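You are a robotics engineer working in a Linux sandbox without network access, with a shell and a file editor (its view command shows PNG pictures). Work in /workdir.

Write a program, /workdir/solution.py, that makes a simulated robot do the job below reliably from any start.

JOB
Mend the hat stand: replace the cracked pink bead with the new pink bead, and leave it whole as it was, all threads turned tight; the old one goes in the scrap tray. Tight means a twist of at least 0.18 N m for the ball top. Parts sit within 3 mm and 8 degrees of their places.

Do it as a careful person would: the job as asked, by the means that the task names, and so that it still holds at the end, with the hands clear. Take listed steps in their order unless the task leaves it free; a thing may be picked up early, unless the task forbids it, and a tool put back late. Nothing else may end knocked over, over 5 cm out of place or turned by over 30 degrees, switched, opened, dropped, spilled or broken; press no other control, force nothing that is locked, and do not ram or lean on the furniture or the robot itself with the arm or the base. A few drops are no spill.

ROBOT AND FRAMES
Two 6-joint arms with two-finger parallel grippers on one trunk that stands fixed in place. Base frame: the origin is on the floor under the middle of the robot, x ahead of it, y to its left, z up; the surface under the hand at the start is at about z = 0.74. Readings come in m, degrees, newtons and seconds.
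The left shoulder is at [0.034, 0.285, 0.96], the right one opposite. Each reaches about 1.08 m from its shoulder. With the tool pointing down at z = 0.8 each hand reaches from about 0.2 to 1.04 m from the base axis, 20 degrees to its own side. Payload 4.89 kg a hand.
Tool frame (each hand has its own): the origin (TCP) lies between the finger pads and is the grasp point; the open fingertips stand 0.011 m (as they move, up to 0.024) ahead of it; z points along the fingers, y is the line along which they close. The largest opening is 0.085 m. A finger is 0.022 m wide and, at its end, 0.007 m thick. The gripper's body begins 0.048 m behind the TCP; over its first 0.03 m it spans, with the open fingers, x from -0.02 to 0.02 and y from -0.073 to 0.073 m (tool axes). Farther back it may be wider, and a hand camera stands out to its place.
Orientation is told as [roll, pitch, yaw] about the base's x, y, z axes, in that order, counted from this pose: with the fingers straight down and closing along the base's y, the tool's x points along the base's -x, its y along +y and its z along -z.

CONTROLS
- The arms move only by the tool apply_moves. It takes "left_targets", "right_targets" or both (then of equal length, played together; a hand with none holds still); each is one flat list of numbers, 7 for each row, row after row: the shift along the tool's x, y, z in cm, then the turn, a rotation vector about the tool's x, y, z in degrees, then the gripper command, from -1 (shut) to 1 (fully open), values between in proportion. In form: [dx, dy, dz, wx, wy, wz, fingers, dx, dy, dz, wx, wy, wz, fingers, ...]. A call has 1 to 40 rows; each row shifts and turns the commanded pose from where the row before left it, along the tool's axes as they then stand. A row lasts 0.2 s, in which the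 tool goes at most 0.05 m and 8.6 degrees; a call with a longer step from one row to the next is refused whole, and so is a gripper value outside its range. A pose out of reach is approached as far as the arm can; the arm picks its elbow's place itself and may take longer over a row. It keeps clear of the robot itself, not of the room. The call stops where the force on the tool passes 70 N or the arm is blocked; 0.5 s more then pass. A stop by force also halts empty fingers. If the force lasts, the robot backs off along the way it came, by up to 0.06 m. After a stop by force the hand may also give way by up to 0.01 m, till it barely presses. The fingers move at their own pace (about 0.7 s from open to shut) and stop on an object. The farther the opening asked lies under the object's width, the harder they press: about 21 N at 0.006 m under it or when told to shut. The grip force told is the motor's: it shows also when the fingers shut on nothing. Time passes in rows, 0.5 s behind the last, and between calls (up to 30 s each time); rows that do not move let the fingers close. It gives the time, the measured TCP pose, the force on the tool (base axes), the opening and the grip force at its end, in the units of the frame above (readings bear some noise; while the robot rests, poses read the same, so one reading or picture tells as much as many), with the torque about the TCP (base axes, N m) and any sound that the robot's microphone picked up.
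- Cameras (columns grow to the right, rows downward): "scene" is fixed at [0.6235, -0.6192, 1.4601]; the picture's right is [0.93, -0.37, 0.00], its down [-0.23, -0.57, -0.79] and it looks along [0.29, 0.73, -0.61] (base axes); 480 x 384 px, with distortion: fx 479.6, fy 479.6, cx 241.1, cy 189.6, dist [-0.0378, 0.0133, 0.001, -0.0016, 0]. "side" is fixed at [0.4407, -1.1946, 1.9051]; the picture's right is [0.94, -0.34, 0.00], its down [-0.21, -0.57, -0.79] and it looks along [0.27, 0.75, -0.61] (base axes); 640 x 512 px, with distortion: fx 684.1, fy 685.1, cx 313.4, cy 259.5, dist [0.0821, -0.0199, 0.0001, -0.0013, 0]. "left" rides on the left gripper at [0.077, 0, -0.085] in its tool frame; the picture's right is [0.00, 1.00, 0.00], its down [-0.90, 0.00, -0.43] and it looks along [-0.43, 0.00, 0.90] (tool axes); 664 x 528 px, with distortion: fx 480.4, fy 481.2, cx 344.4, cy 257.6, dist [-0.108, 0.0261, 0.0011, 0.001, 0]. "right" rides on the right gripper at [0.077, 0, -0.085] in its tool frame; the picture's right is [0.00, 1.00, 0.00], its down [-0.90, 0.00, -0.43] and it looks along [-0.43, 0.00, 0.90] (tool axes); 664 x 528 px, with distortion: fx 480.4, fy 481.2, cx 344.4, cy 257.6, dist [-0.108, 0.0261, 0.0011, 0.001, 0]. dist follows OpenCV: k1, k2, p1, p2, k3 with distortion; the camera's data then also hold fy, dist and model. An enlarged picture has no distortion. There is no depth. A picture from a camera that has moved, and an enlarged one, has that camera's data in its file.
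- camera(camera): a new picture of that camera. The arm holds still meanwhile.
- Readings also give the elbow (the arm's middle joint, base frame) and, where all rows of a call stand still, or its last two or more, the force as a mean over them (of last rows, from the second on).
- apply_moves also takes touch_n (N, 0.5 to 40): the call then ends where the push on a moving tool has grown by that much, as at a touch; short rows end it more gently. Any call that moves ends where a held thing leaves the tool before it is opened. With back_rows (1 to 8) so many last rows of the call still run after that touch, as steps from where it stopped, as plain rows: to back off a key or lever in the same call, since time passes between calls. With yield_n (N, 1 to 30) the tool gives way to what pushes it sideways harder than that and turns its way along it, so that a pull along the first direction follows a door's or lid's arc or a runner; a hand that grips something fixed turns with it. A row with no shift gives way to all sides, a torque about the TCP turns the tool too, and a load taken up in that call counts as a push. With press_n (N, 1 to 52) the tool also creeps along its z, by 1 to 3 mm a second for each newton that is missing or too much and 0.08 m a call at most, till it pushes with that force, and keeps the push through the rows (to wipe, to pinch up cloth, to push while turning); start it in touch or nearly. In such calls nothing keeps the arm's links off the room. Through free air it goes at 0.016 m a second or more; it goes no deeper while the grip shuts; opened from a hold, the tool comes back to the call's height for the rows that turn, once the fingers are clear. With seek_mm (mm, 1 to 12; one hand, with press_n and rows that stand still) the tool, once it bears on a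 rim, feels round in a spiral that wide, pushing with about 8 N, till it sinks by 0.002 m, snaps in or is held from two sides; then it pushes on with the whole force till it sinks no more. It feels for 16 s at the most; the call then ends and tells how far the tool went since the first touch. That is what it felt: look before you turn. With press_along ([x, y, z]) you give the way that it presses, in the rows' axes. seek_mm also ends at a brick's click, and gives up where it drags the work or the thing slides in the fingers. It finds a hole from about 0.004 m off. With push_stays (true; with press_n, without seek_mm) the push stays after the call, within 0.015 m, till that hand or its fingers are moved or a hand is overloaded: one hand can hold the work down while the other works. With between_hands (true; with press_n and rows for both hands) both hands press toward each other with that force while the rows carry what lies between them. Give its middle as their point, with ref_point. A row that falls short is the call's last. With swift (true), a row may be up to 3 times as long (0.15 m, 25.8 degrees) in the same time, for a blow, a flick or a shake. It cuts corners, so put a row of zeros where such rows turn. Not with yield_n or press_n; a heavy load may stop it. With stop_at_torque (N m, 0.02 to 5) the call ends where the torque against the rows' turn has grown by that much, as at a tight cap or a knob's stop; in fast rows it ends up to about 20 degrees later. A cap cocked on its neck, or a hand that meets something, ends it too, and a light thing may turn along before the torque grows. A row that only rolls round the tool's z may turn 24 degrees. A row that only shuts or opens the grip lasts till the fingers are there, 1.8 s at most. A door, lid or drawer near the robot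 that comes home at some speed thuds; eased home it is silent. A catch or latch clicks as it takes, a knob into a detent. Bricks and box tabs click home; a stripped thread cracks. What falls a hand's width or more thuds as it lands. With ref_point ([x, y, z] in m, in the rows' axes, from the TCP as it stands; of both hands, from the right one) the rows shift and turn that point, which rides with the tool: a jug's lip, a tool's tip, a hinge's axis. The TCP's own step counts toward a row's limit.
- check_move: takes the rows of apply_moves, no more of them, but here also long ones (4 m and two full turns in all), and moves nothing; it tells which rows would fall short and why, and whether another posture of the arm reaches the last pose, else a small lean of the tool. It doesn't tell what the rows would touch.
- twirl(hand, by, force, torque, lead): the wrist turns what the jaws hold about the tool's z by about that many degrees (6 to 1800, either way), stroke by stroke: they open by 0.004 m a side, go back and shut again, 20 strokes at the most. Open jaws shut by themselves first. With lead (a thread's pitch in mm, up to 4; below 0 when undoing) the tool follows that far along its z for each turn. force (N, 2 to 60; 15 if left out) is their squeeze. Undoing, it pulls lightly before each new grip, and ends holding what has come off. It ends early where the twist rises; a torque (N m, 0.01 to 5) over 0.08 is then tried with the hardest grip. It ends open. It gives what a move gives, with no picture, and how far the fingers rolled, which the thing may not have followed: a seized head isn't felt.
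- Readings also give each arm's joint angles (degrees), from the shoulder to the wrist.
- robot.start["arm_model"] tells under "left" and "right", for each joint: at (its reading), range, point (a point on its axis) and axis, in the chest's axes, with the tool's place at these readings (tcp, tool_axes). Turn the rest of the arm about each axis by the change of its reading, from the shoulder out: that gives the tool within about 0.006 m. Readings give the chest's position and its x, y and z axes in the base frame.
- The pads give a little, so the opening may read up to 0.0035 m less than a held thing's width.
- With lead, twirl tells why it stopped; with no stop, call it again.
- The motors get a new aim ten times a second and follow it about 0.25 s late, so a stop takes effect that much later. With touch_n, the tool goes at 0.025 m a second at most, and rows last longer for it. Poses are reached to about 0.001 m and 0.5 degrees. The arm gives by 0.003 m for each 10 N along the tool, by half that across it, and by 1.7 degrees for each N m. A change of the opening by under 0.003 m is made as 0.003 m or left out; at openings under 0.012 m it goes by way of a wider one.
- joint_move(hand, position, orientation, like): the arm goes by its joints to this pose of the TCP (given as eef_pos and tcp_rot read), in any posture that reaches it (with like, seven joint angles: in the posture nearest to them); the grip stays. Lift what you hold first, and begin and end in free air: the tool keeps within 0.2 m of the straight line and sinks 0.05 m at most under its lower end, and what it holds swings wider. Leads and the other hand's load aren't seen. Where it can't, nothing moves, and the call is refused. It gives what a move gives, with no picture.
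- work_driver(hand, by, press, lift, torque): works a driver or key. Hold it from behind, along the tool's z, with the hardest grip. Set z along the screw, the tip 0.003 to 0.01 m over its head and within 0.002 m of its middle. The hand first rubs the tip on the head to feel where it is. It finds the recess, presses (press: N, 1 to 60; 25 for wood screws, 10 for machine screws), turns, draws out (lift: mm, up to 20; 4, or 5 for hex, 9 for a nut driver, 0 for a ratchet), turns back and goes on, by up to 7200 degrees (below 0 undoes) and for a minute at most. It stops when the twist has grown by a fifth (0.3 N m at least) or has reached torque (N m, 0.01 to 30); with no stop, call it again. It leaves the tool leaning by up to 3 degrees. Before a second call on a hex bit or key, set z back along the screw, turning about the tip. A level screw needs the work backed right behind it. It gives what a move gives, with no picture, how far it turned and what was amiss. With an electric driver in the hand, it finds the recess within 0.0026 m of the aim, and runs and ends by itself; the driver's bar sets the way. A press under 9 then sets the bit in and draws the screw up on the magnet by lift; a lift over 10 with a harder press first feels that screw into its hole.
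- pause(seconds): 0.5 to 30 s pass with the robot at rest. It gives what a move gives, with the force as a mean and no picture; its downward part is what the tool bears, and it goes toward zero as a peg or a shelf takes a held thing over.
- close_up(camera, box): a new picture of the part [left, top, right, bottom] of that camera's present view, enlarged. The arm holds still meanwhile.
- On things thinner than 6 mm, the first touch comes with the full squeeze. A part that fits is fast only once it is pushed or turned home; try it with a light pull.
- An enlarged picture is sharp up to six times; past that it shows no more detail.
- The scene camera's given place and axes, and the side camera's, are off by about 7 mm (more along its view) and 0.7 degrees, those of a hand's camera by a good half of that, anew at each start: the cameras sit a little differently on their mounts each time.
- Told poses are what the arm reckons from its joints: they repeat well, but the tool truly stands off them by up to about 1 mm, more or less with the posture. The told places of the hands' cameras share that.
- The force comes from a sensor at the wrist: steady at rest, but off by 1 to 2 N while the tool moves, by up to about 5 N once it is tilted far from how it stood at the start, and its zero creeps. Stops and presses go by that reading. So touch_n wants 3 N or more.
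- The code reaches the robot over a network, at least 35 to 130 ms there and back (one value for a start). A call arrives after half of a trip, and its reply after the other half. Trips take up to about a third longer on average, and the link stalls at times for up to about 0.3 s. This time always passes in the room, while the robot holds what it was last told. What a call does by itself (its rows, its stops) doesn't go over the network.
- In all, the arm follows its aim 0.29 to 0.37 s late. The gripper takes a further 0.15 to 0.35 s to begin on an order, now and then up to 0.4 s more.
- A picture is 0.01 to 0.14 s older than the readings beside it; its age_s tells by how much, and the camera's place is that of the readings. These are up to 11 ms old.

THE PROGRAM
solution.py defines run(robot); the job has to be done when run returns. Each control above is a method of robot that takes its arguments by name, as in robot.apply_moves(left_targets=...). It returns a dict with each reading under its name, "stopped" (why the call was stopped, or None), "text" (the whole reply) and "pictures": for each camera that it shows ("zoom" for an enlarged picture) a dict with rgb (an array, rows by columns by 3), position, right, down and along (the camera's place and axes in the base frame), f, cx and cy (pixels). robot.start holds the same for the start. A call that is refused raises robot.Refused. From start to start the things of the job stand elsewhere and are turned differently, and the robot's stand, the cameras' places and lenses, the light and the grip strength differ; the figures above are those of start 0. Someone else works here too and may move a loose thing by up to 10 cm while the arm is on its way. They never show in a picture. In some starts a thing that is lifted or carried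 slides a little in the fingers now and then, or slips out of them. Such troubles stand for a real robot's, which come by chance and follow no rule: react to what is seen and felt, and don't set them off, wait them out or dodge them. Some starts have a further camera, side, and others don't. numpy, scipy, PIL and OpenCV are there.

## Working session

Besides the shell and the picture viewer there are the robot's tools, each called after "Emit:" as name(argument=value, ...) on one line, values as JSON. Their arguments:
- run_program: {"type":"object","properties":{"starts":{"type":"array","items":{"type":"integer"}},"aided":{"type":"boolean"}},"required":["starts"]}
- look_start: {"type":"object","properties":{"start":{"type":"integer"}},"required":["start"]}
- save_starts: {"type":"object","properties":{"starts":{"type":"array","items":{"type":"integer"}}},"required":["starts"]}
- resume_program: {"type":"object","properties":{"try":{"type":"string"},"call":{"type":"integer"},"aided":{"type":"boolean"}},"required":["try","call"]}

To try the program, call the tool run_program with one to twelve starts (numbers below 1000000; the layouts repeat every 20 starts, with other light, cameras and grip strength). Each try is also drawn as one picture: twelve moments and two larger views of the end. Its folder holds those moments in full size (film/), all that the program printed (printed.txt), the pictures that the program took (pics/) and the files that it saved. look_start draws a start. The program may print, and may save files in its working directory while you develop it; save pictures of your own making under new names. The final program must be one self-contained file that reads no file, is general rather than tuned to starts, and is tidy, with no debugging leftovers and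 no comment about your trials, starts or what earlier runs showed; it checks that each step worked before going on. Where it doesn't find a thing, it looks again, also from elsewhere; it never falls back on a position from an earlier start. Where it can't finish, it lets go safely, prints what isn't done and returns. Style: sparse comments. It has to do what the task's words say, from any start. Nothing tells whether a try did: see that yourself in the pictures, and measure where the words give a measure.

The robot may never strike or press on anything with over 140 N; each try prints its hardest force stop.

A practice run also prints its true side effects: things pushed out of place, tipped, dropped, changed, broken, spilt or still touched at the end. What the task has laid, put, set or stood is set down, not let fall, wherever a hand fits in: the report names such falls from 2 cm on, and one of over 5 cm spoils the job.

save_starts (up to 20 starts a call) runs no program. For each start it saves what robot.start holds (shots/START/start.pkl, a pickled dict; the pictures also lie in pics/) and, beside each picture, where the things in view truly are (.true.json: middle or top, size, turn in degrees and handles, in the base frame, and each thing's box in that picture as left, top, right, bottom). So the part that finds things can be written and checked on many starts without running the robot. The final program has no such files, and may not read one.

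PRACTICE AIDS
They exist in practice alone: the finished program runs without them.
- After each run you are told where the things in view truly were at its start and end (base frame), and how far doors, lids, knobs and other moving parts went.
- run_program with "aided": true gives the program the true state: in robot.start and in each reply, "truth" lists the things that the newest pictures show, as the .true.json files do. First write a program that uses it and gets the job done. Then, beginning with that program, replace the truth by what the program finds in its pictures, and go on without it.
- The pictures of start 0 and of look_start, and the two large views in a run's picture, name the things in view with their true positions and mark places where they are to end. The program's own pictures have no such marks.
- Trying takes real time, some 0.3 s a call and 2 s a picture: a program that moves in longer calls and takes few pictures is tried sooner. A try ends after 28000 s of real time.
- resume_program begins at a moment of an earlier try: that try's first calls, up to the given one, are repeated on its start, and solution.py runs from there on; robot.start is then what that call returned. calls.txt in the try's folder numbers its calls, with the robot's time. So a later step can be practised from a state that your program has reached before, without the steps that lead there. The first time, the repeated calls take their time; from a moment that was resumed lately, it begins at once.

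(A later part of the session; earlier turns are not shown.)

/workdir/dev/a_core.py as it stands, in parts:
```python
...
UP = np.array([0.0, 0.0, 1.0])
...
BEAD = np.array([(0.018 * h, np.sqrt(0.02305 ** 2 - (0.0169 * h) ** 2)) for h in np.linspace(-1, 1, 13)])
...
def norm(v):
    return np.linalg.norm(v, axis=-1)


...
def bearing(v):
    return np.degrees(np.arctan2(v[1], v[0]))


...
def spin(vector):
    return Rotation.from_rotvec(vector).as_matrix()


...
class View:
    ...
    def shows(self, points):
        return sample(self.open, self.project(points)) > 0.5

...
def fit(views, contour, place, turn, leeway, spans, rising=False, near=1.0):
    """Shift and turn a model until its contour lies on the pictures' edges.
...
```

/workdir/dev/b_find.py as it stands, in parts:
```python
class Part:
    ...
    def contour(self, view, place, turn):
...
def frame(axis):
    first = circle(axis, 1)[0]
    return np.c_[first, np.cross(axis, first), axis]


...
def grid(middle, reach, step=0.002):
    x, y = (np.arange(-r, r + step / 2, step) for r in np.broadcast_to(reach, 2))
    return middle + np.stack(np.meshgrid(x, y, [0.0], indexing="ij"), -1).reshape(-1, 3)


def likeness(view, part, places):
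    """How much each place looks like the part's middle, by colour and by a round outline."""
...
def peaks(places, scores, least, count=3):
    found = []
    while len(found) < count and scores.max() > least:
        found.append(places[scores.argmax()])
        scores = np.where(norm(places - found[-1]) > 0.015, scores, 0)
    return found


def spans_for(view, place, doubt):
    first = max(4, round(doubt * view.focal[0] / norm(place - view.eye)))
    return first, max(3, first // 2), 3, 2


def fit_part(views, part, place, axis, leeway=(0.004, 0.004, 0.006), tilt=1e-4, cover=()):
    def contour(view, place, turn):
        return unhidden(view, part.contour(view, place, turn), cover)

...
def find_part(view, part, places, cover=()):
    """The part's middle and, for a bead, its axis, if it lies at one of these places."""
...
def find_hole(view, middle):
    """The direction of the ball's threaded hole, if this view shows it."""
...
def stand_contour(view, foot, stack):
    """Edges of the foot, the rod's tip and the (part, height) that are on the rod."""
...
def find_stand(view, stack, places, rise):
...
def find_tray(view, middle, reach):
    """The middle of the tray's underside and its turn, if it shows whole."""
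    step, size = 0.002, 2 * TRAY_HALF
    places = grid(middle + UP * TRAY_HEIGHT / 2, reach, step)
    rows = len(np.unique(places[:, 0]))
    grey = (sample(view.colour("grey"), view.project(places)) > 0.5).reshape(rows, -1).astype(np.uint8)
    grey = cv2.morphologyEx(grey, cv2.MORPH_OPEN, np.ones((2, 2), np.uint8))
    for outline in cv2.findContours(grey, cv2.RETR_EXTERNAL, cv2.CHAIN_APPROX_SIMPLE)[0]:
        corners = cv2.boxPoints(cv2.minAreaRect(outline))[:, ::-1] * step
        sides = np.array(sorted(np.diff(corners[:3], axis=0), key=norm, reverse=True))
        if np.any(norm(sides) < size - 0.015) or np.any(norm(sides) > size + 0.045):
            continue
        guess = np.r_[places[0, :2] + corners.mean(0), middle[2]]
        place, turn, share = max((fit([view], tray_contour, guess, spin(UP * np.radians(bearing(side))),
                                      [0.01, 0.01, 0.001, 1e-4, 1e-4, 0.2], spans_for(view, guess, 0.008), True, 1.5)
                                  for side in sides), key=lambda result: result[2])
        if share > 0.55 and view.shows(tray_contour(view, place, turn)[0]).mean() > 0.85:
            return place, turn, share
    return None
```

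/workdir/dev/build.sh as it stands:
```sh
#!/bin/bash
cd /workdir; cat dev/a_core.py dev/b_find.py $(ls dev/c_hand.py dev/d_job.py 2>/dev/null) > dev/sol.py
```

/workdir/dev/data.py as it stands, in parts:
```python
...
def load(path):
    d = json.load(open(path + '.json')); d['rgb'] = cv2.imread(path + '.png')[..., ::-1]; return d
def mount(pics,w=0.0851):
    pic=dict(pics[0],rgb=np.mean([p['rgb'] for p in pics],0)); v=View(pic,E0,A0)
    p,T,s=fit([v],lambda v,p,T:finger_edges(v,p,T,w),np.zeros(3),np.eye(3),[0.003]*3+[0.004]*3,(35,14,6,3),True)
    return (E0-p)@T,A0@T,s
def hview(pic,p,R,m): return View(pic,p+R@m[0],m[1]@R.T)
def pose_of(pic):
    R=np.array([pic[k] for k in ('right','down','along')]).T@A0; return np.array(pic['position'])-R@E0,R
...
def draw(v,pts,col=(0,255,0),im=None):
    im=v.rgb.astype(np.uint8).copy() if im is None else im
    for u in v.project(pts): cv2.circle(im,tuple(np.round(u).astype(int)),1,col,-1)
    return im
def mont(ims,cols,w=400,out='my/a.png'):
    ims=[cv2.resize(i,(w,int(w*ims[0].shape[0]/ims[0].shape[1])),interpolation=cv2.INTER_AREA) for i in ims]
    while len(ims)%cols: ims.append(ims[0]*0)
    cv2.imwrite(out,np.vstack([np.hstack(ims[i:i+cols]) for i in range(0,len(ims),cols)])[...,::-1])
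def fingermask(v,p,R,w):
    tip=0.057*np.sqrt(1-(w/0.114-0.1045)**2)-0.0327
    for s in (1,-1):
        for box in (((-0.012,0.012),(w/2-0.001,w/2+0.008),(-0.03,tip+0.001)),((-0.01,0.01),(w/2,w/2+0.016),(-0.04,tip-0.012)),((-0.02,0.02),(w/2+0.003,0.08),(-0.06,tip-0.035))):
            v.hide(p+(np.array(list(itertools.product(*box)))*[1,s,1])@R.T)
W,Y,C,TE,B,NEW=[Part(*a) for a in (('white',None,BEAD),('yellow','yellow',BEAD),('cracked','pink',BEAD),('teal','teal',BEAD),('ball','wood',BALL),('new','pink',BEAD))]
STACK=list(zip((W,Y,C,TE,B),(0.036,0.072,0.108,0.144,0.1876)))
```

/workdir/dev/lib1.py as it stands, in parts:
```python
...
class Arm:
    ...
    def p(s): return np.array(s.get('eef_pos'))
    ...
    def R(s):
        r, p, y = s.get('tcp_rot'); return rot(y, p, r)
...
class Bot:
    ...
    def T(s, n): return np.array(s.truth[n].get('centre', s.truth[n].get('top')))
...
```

View /workdir/my/a.png

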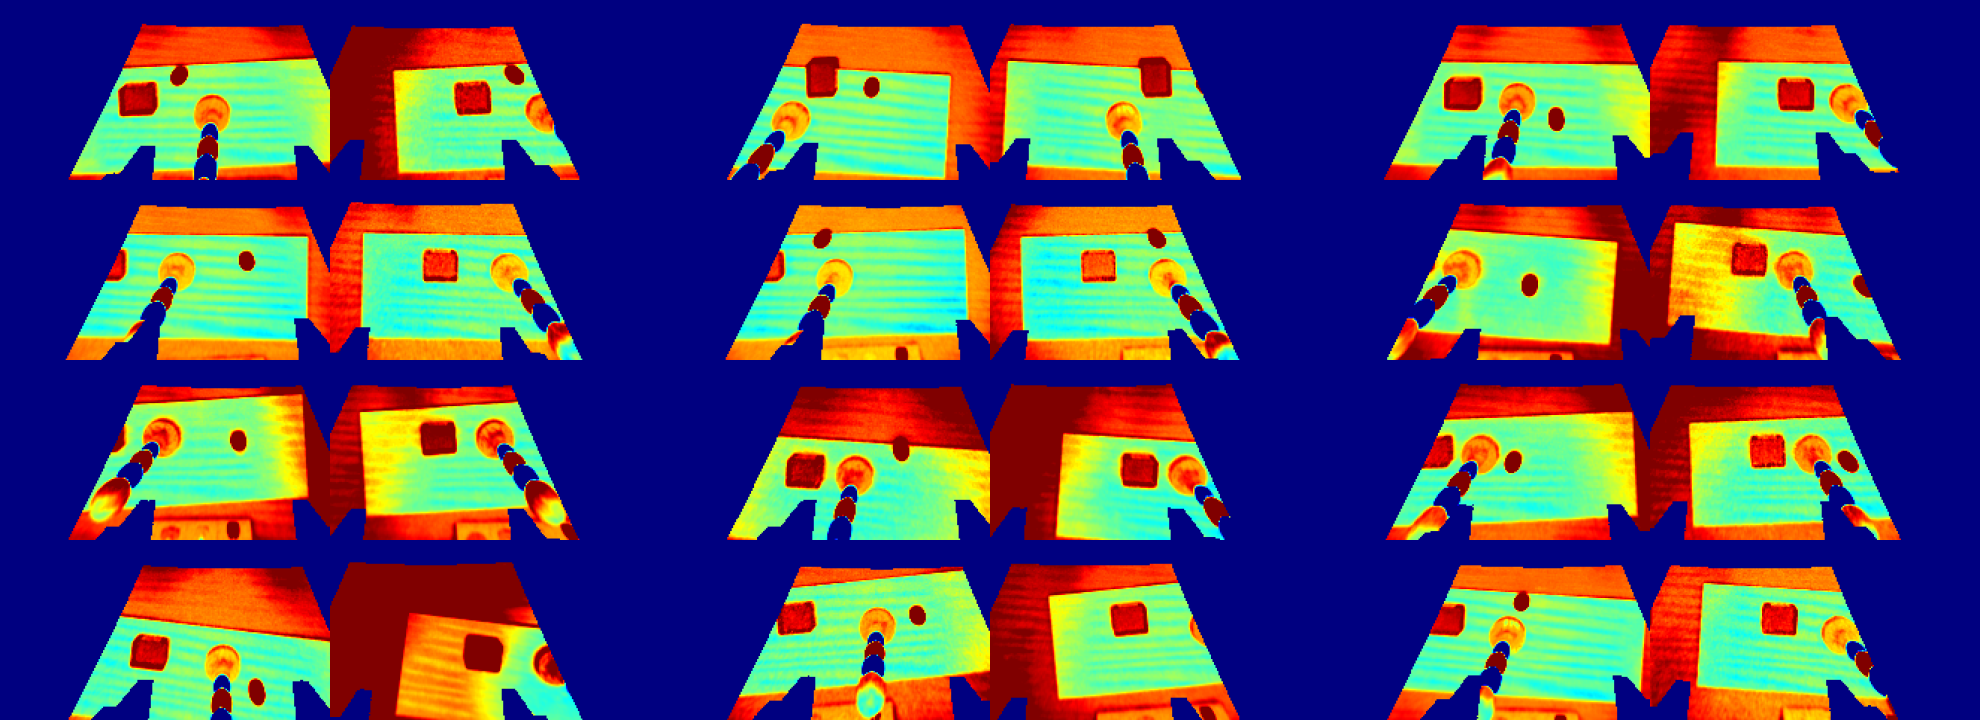

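```bash
cd /workdir && python - <<'EOF'
s=open('dev/b_find.py').read()
s=s.replace('''        place, turn, share = max((fit([view], tray_contour, guess, spin(UP * np.radians(bearing(side))),
                                      [0.01, 0.01, 0.001, 1e-4, 1e-4, 0.2], spans_for(view, guess, 0.008), True, 1.5)
''','''        spans = [pixels(view, guess, doubt) for doubt in (0.01, 0.007, 0.005)]
        place, turn, share = max((fit([view], tray_contour, guess, spin(UP * np.radians(bearing(side))),
                                      [0.01, 0.01, 0.001, 1e-4, 1e-4, 0.2], spans, True, 0.7 * spans[-1])
''').replace('''def spans_for(view, place, doubt):
    first = max(4, round(doubt * view.focal[0] / norm(place - view.eye)))
''','''def pixels(view, place, length):
    return max(4, round(length * view.focal[0] / norm(place - view.eye)))


def spans_for(view, place, doubt):
    first = pixels(view, place, doubt)
''').replace('share > 0.55 and view.shows(tray','share > 0.7 and view.shows(tray')
open('dev/b_find.py','w').write(s)
EOF
dev/build.sh; python dev/t_surv.py | sed 's/stand.*tray/tray/; s/new.*tray/tray/' | grep tray | cut -c1-52 | paste - -
cat > dev/t_close.py <<'EOF'
from data import *
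ims=[]
def go(run,side,items):
    m=mount([load(f'{run}/pics/000_{side}'),load(f'{run}/pics/007_{side}')])
    for n,kind,part,arg in items:
        pic=load(f'{run}/pics/{n:03d}_{side}'); p,R=pose_of(pic); v=hview(pic,p,R,m)
        if kind=='held':
            out=[]
            for d in (0,0.005,-0.004):
                c,a,s=fit_part([v],part,p+R@[0,0,arg]-UP*d,UP,(0.004,)*3,0.05 if part.shape is BEAD else 1e-4); out.append(f"{R.T@(c-p)*1000} t{np.degrees(np.arccos(a[2])):.1f} s{s:.2f}")
            print(n,kind,part.name,*out); ims.append(draw(v,part.contour(v,c,frame(a))[0]))
        elif kind=='stand':
            st,f,w=arg; fingermask(v,p,R,w); r=find_stand(v,STACK[:st],grid(np.array(f)+[0.02,0.01,0],0.12),0.002)
            print(n,kind,r and ((r[0]-f)*1000,round(r[1],2))); ims.append(draw(v,stand_contour(v,r[0],STACK[:st])[0]) if r else v.rgb.astype(np.uint8))
        else:
            fingermask(v,p,R,0.08); P=grid(np.r_[p[:2],arg],0.2); sc=likeness(v,part,P); r=find_part(v,part,P)
            print(n,kind,part.name,'score',[round(float(sc[norm(P-q).argmin()]),2) for q in peaks(P,sc,0.05)],r and (r[0]*1000,r[1],round(r[2],2)), find_hole(v,r[0]) if r and part is B else ''); ims.append(draw(v,part.contour(v,r[0],frame(r[1]))[0]) if r else v.rgb.astype(np.uint8))
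f0=[0.856,0.073,0.749]; f3=[0.897,-0.105,0.749]
go('runs/006_start0','left',[(126,'held',B,0),(128,'held',B,0),(132,'held',B,0),(134,'held',B,0),(261,'held',B,0),(264,'held',B,0),(267,'held',B,0),(155,'held',TE,0.006),(160,'held',TE,0.006),(179,'held',C,0.006),(184,'held',C,0.006),(207,'held',NEW,0.006),(235,'held',TE,0.006),
 (144,'stand',None,(4,f0,0.07)),(170,'stand',None,(3,f0,0.07)),(207,'stand',None,(2,f0,0.044)),(219,'stand',None,(3,f0,0.07)),(249,'stand',None,(4,f0,0.07)),(267,'stand',None,(4,f0,0.055)),
 (139,'loose',B,0.7746),(235,'loose',B,0.7746),(254,'loose',B,0.7746),(190,'loose',C,0.769),(196,'loose',NEW,0.769),(224,'loose',TE,0.769),(196,'loose',B,0.7746)])
go('runs/006_start3','right',[(309,'held',B,0),(311,'held',B,0),(315,'held',B,0),(317,'held',B,0),(433,'held',B,0),(435,'held',B,0),(321,'loose',B,0.7746),(426,'loose',B,0.7746),(438,'loose',B,0.7746),(351,'stand',None,(3,f3,0.07))])
mont(ims,6,330)
EOF
python dev/t_close.py; grep inhand runs/006_start3/printed.txt | grep ball | cut -c1-100
```

```text
start21 left tray [ 0.36 -2.23 -0.54] 0 1.0 [0.89 0.	start21 right tray [-2.19  0.37 -1.53] 0 1.0 [0.72 0
start23 left tray [-7.2   0.53  0.43] -1 1.0 [0.77 0	start23 right tray [-4.94 -3.86  0.24] 1 0.92 [0.7  
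start25 left tray [-1.74 -0.42 -0.48] -1 0.96 [0.8  	start25 right tray [ 1.37 -1.31 -0.84] 0 0.98 [0.76 
start27 right tray [ 1.39 -2.88 -0.4 ] 0 0.92 [0.76 	start29 right tray [-0.46 -0.39 -1.3 ] -1 0.98 [0.8 
start30 right tray [ 0.69 -2.22 -0.89] 0 0.96 [0.73 	start32 right tray [ 1.44  0.28 -0.65] 0 0.96 [0.74 
start34 left tray [ 0.9  -2.03 -0.9 ] 0 1.0 [0.76 0.	start34 right tray [-0.14  1.07 -0.9 ] 0 0.98 [0.72 
start35 right tray [-0.18 -1.41 -1.05] -1 1.0 [0.72 	start36 left tray [-2.38 -0.3  -0.9 ] 0 1.0 [0.68 0.
start36 right tray [ 0.35 -0.14 -0.63] 0 0.98 [0.66 	start38 left tray [-2.3  -1.2  -0.66] 0 0.98 [0.62 0
start38 right tray [ 0.83 -2.59 -1.02] 0 1.0 [0.65 0	start39 right tray [-2.29  0.93 -1.  ] 1 0.96 [0.69 
126 held ball [-1.25  0.06 -0.89] t0.0 s0.70 [-1.   -0.07  4.84] t0.0 s0.44 [-0.94  0.08 -1.49] t0.0 s0.66
128 held ball [-1.09  0.07 -1.46] tnan s0.77 [-3.42  0.03  3.29] t0.0 s0.47 [-1.05  0.03 -1.5 ] t0.0 s0.77
132 held ball [-1.08  0.02 -1.5 ] t0.0 s0.84 [-3.7  -0.07  3.79] t0.0 s0.50 [-1.07  0.02 -1.52] t0.0 s0.84
134 held ball [-0.99 -0.04 -1.32] t0.0 s0.86 [-3.6  -0.22  3.83] t0.0 s0.38 [-0.98 -0.04 -1.35] t0.0 s0.89
261 held ball [ 0.55  0.03 -1.43] t0.0 s0.78 [-1.31 -0.1   2.53] tnan s0.49 [ 0.58  0.02 -1.49] t0.0 s0.82
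264 held ball [ 0.39  0.05 -1.48] t0.0 s0.82 [-1.65 -0.1   2.68] t0.0 s0.53 [ 0.42  0.06 -1.54] t0.0 s0.82
267 held ball [ 0.45 -0.04 -1.67] t0.0 s0.77 [-2.4  -0.39  3.57] t0.0 s0.54 [ 0.45 -0.03 -1.66] t0.0 s0.75
155 held teal [0.92 0.05 5.61] t0.3 s0.91 [0.92 0.04 5.61] t0.3 s0.91 [0.92 0.04 5.6 ] t0.3 s0.91
160 held teal [0.93 0.1  5.37] t0.3 s0.86 [0.92 0.1  5.38] t0.3 s0.84 [0.93 0.1  5.37] t0.3 s0.86
179 held cracked [0.99 0.01 4.9 ] t0.2 s0.74 [0.98 0.01 4.91] t0.2 s0.74 [0.99 0.01 4.9 ] t0.2 s0.74
184 held cracked [1.12 0.19 4.98] t1.1 s0.86 [-1.04  0.48  9.27] t3.1 s0.37 [1.12 0.19 4.98] t1.1 s0.87
207 held new [-1.11 -0.03  6.25] t0.2 s0.87 [-1.11 -0.03  6.25] t0.2 s0.87 [-1.11 -0.03  6.25] t0.2 s0.87
235 held teal [-0.2   0.03  6.68] t0.5 s0.83 [-0.2   0.04  6.68] t0.5 s0.84 [-0.2   0.03  6.67] t0.5 s0.83
144 stand (array([-1.52, -1.28,  1.43]), np.float64(0.75))
170 stand (array([-1.5, -1.2,  2.2]), np.float64(0.66))
207 stand (array([-0.25, -0.47,  2.54]), np.float64(0.83))
219 stand None
249 stand (array([-1.38, -1.61,  0.98]), np.float64(0.76))
267 stand (array([-1.69, -1.79,  0.87]), np.float64(0.7))
139 loose ball score [0.91, 0.28, 0.25] (array([853.33, 331.42, 775.29]), array([ 0., -0.,  1.]), np.float64(0.92)) None
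235 loose ball score [0.63, 0.29, 0.28] (array([855.52, 332.39, 777.42]), array([0., 0., 1.]), np.float64(0.98)) None
254 loose ball score [0.91, 0.3, 0.26] (array([853.36, 331.49, 776.12]), array([-0., -0.,  1.]), np.float64(0.91)) None
190 loose cracked score [0.32, 0.18, 0.1] (array([ 809.53, -114.06,  769.28]), array([-0.39,  0.89, -0.22]), np.float64(0.53)) 
196 loose new score [0.47, 0.13, 0.1] (array([861.74, 188.9 , 748.11]), array([ 0.54,  0.84, -0.  ]), np.float64(0.66)) 
224 loose teal score [0.97, 0.11, 0.09] (array([855.11, 471.72, 768.87]), array([ 0., -0.,  1.]), np.float64(0.91)) 
196 loose ball score [0.34, 0.23, 0.23] None 
309 held ball [-0.22 -0.04  0.4 ] t0.0 s0.73 [-0.24 -0.02  0.44] t0.0 s0.77 [-0.21 -0.04  0.39] t0.0 s0.73
311 held ball [-0.3  -0.07  0.52] t0.0 s0.88 [-0.31 -0.07  0.52] t0.0 s0.88 [-0.29 -0.07  0.5 ] t0.0 s0.90
315 held ball [ 5.2   0.28 -0.13] t0.0 s0.41 [ 0.88 -0.02  9.49] t0.0 s0.81 [ 2.67  0.44 -7.59] t0.0 s0.35
317 held ball [ 2.66 -0.28 -1.28] t0.0 s0.18 [ 1.04 -0.01  9.33] t0.0 s0.89 [ 3.47  1.41 -5.92] t0.0 s0.30
433 held ball [ 0.34 -0.06 -1.55] t0.0 s0.77 [-2.97 -0.08  4.82] t0.0 s0.44 [ 0.35 -0.06 -1.56] t0.0 s0.77
435 held ball [ 0.14 -0.08 -1.35] t0.0 s0.79 [-2.29 -0.14  5.02] t0.0 s0.39 [ 0.15 -0.08 -1.37] t0.0 s0.79
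321 loose ball score [0.89, 0.58, 0.29] (array([ 896.39, -284.91,  775.92]), array([ 0., -0.,  1.]), np.float64(0.92)) None
426 loose ball score [0.93, 0.48, 0.28] (array([ 896.46, -284.81,  775.58]), array([-0., -0.,  1.]), np.float64(1.0)) None
438 loose ball score [0.45, 0.41, 0.39] None 
351 stand (array([0.25, 0.25, 1.93]), np.float64(0.81))
<off> t=499.6 ball top inhand [-1.2  0.6  1.1] tilt 0 w 0.0549 at [ 0.897 -0.104  0.95 ] []
<back> t=502.3 ball top inhand [0.5 0.7 0.9] tilt 0 w 0.0549 at [ 0.867 -0.111  0.95 ] []
<carried> t=504.8 ball top inhand [ 1.2  1.5 10.2] tilt 1 w 0.0549 at [ 0.897 -0.283  0.941] []
<low> t=507.1 ball top inhand [1.1 0.9 9.6] tilt 1 w 0.0549 at [ 0.896 -0.284  0.783] []
<grip> t=660.3 ball top inhand [ 0.2  0.6 -1.4] tilt 0 w 0.0543 at [ 0.896 -0.284  0.775] []
<lift> t=662.5 ball top inhand [ 0.2  0.7 -1.1] tilt 0 w 0.0543 at [ 0.876 -0.287  0.953] []
<carried> t=664.4 ball top inhand [ 91.2 -65.4 165.7] tilt 122 w 0.0 at [ 0.843 -0.31   0.775] ['hea/workdir/dev/t_close.py:10: RuntimeWarning: invalid value encountered in arccos
  c,a,s=fit_part([v],part,p+R@[0,0,arg]-UP*d,UP,(0.004,)*3,0.05 if part.shape is BEAD else 1e-4); out.append(f"{R.T@(c-p)*1000} t{np.degrees(np.arccos(a[2])):.1f} s{s:.2f}")
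```

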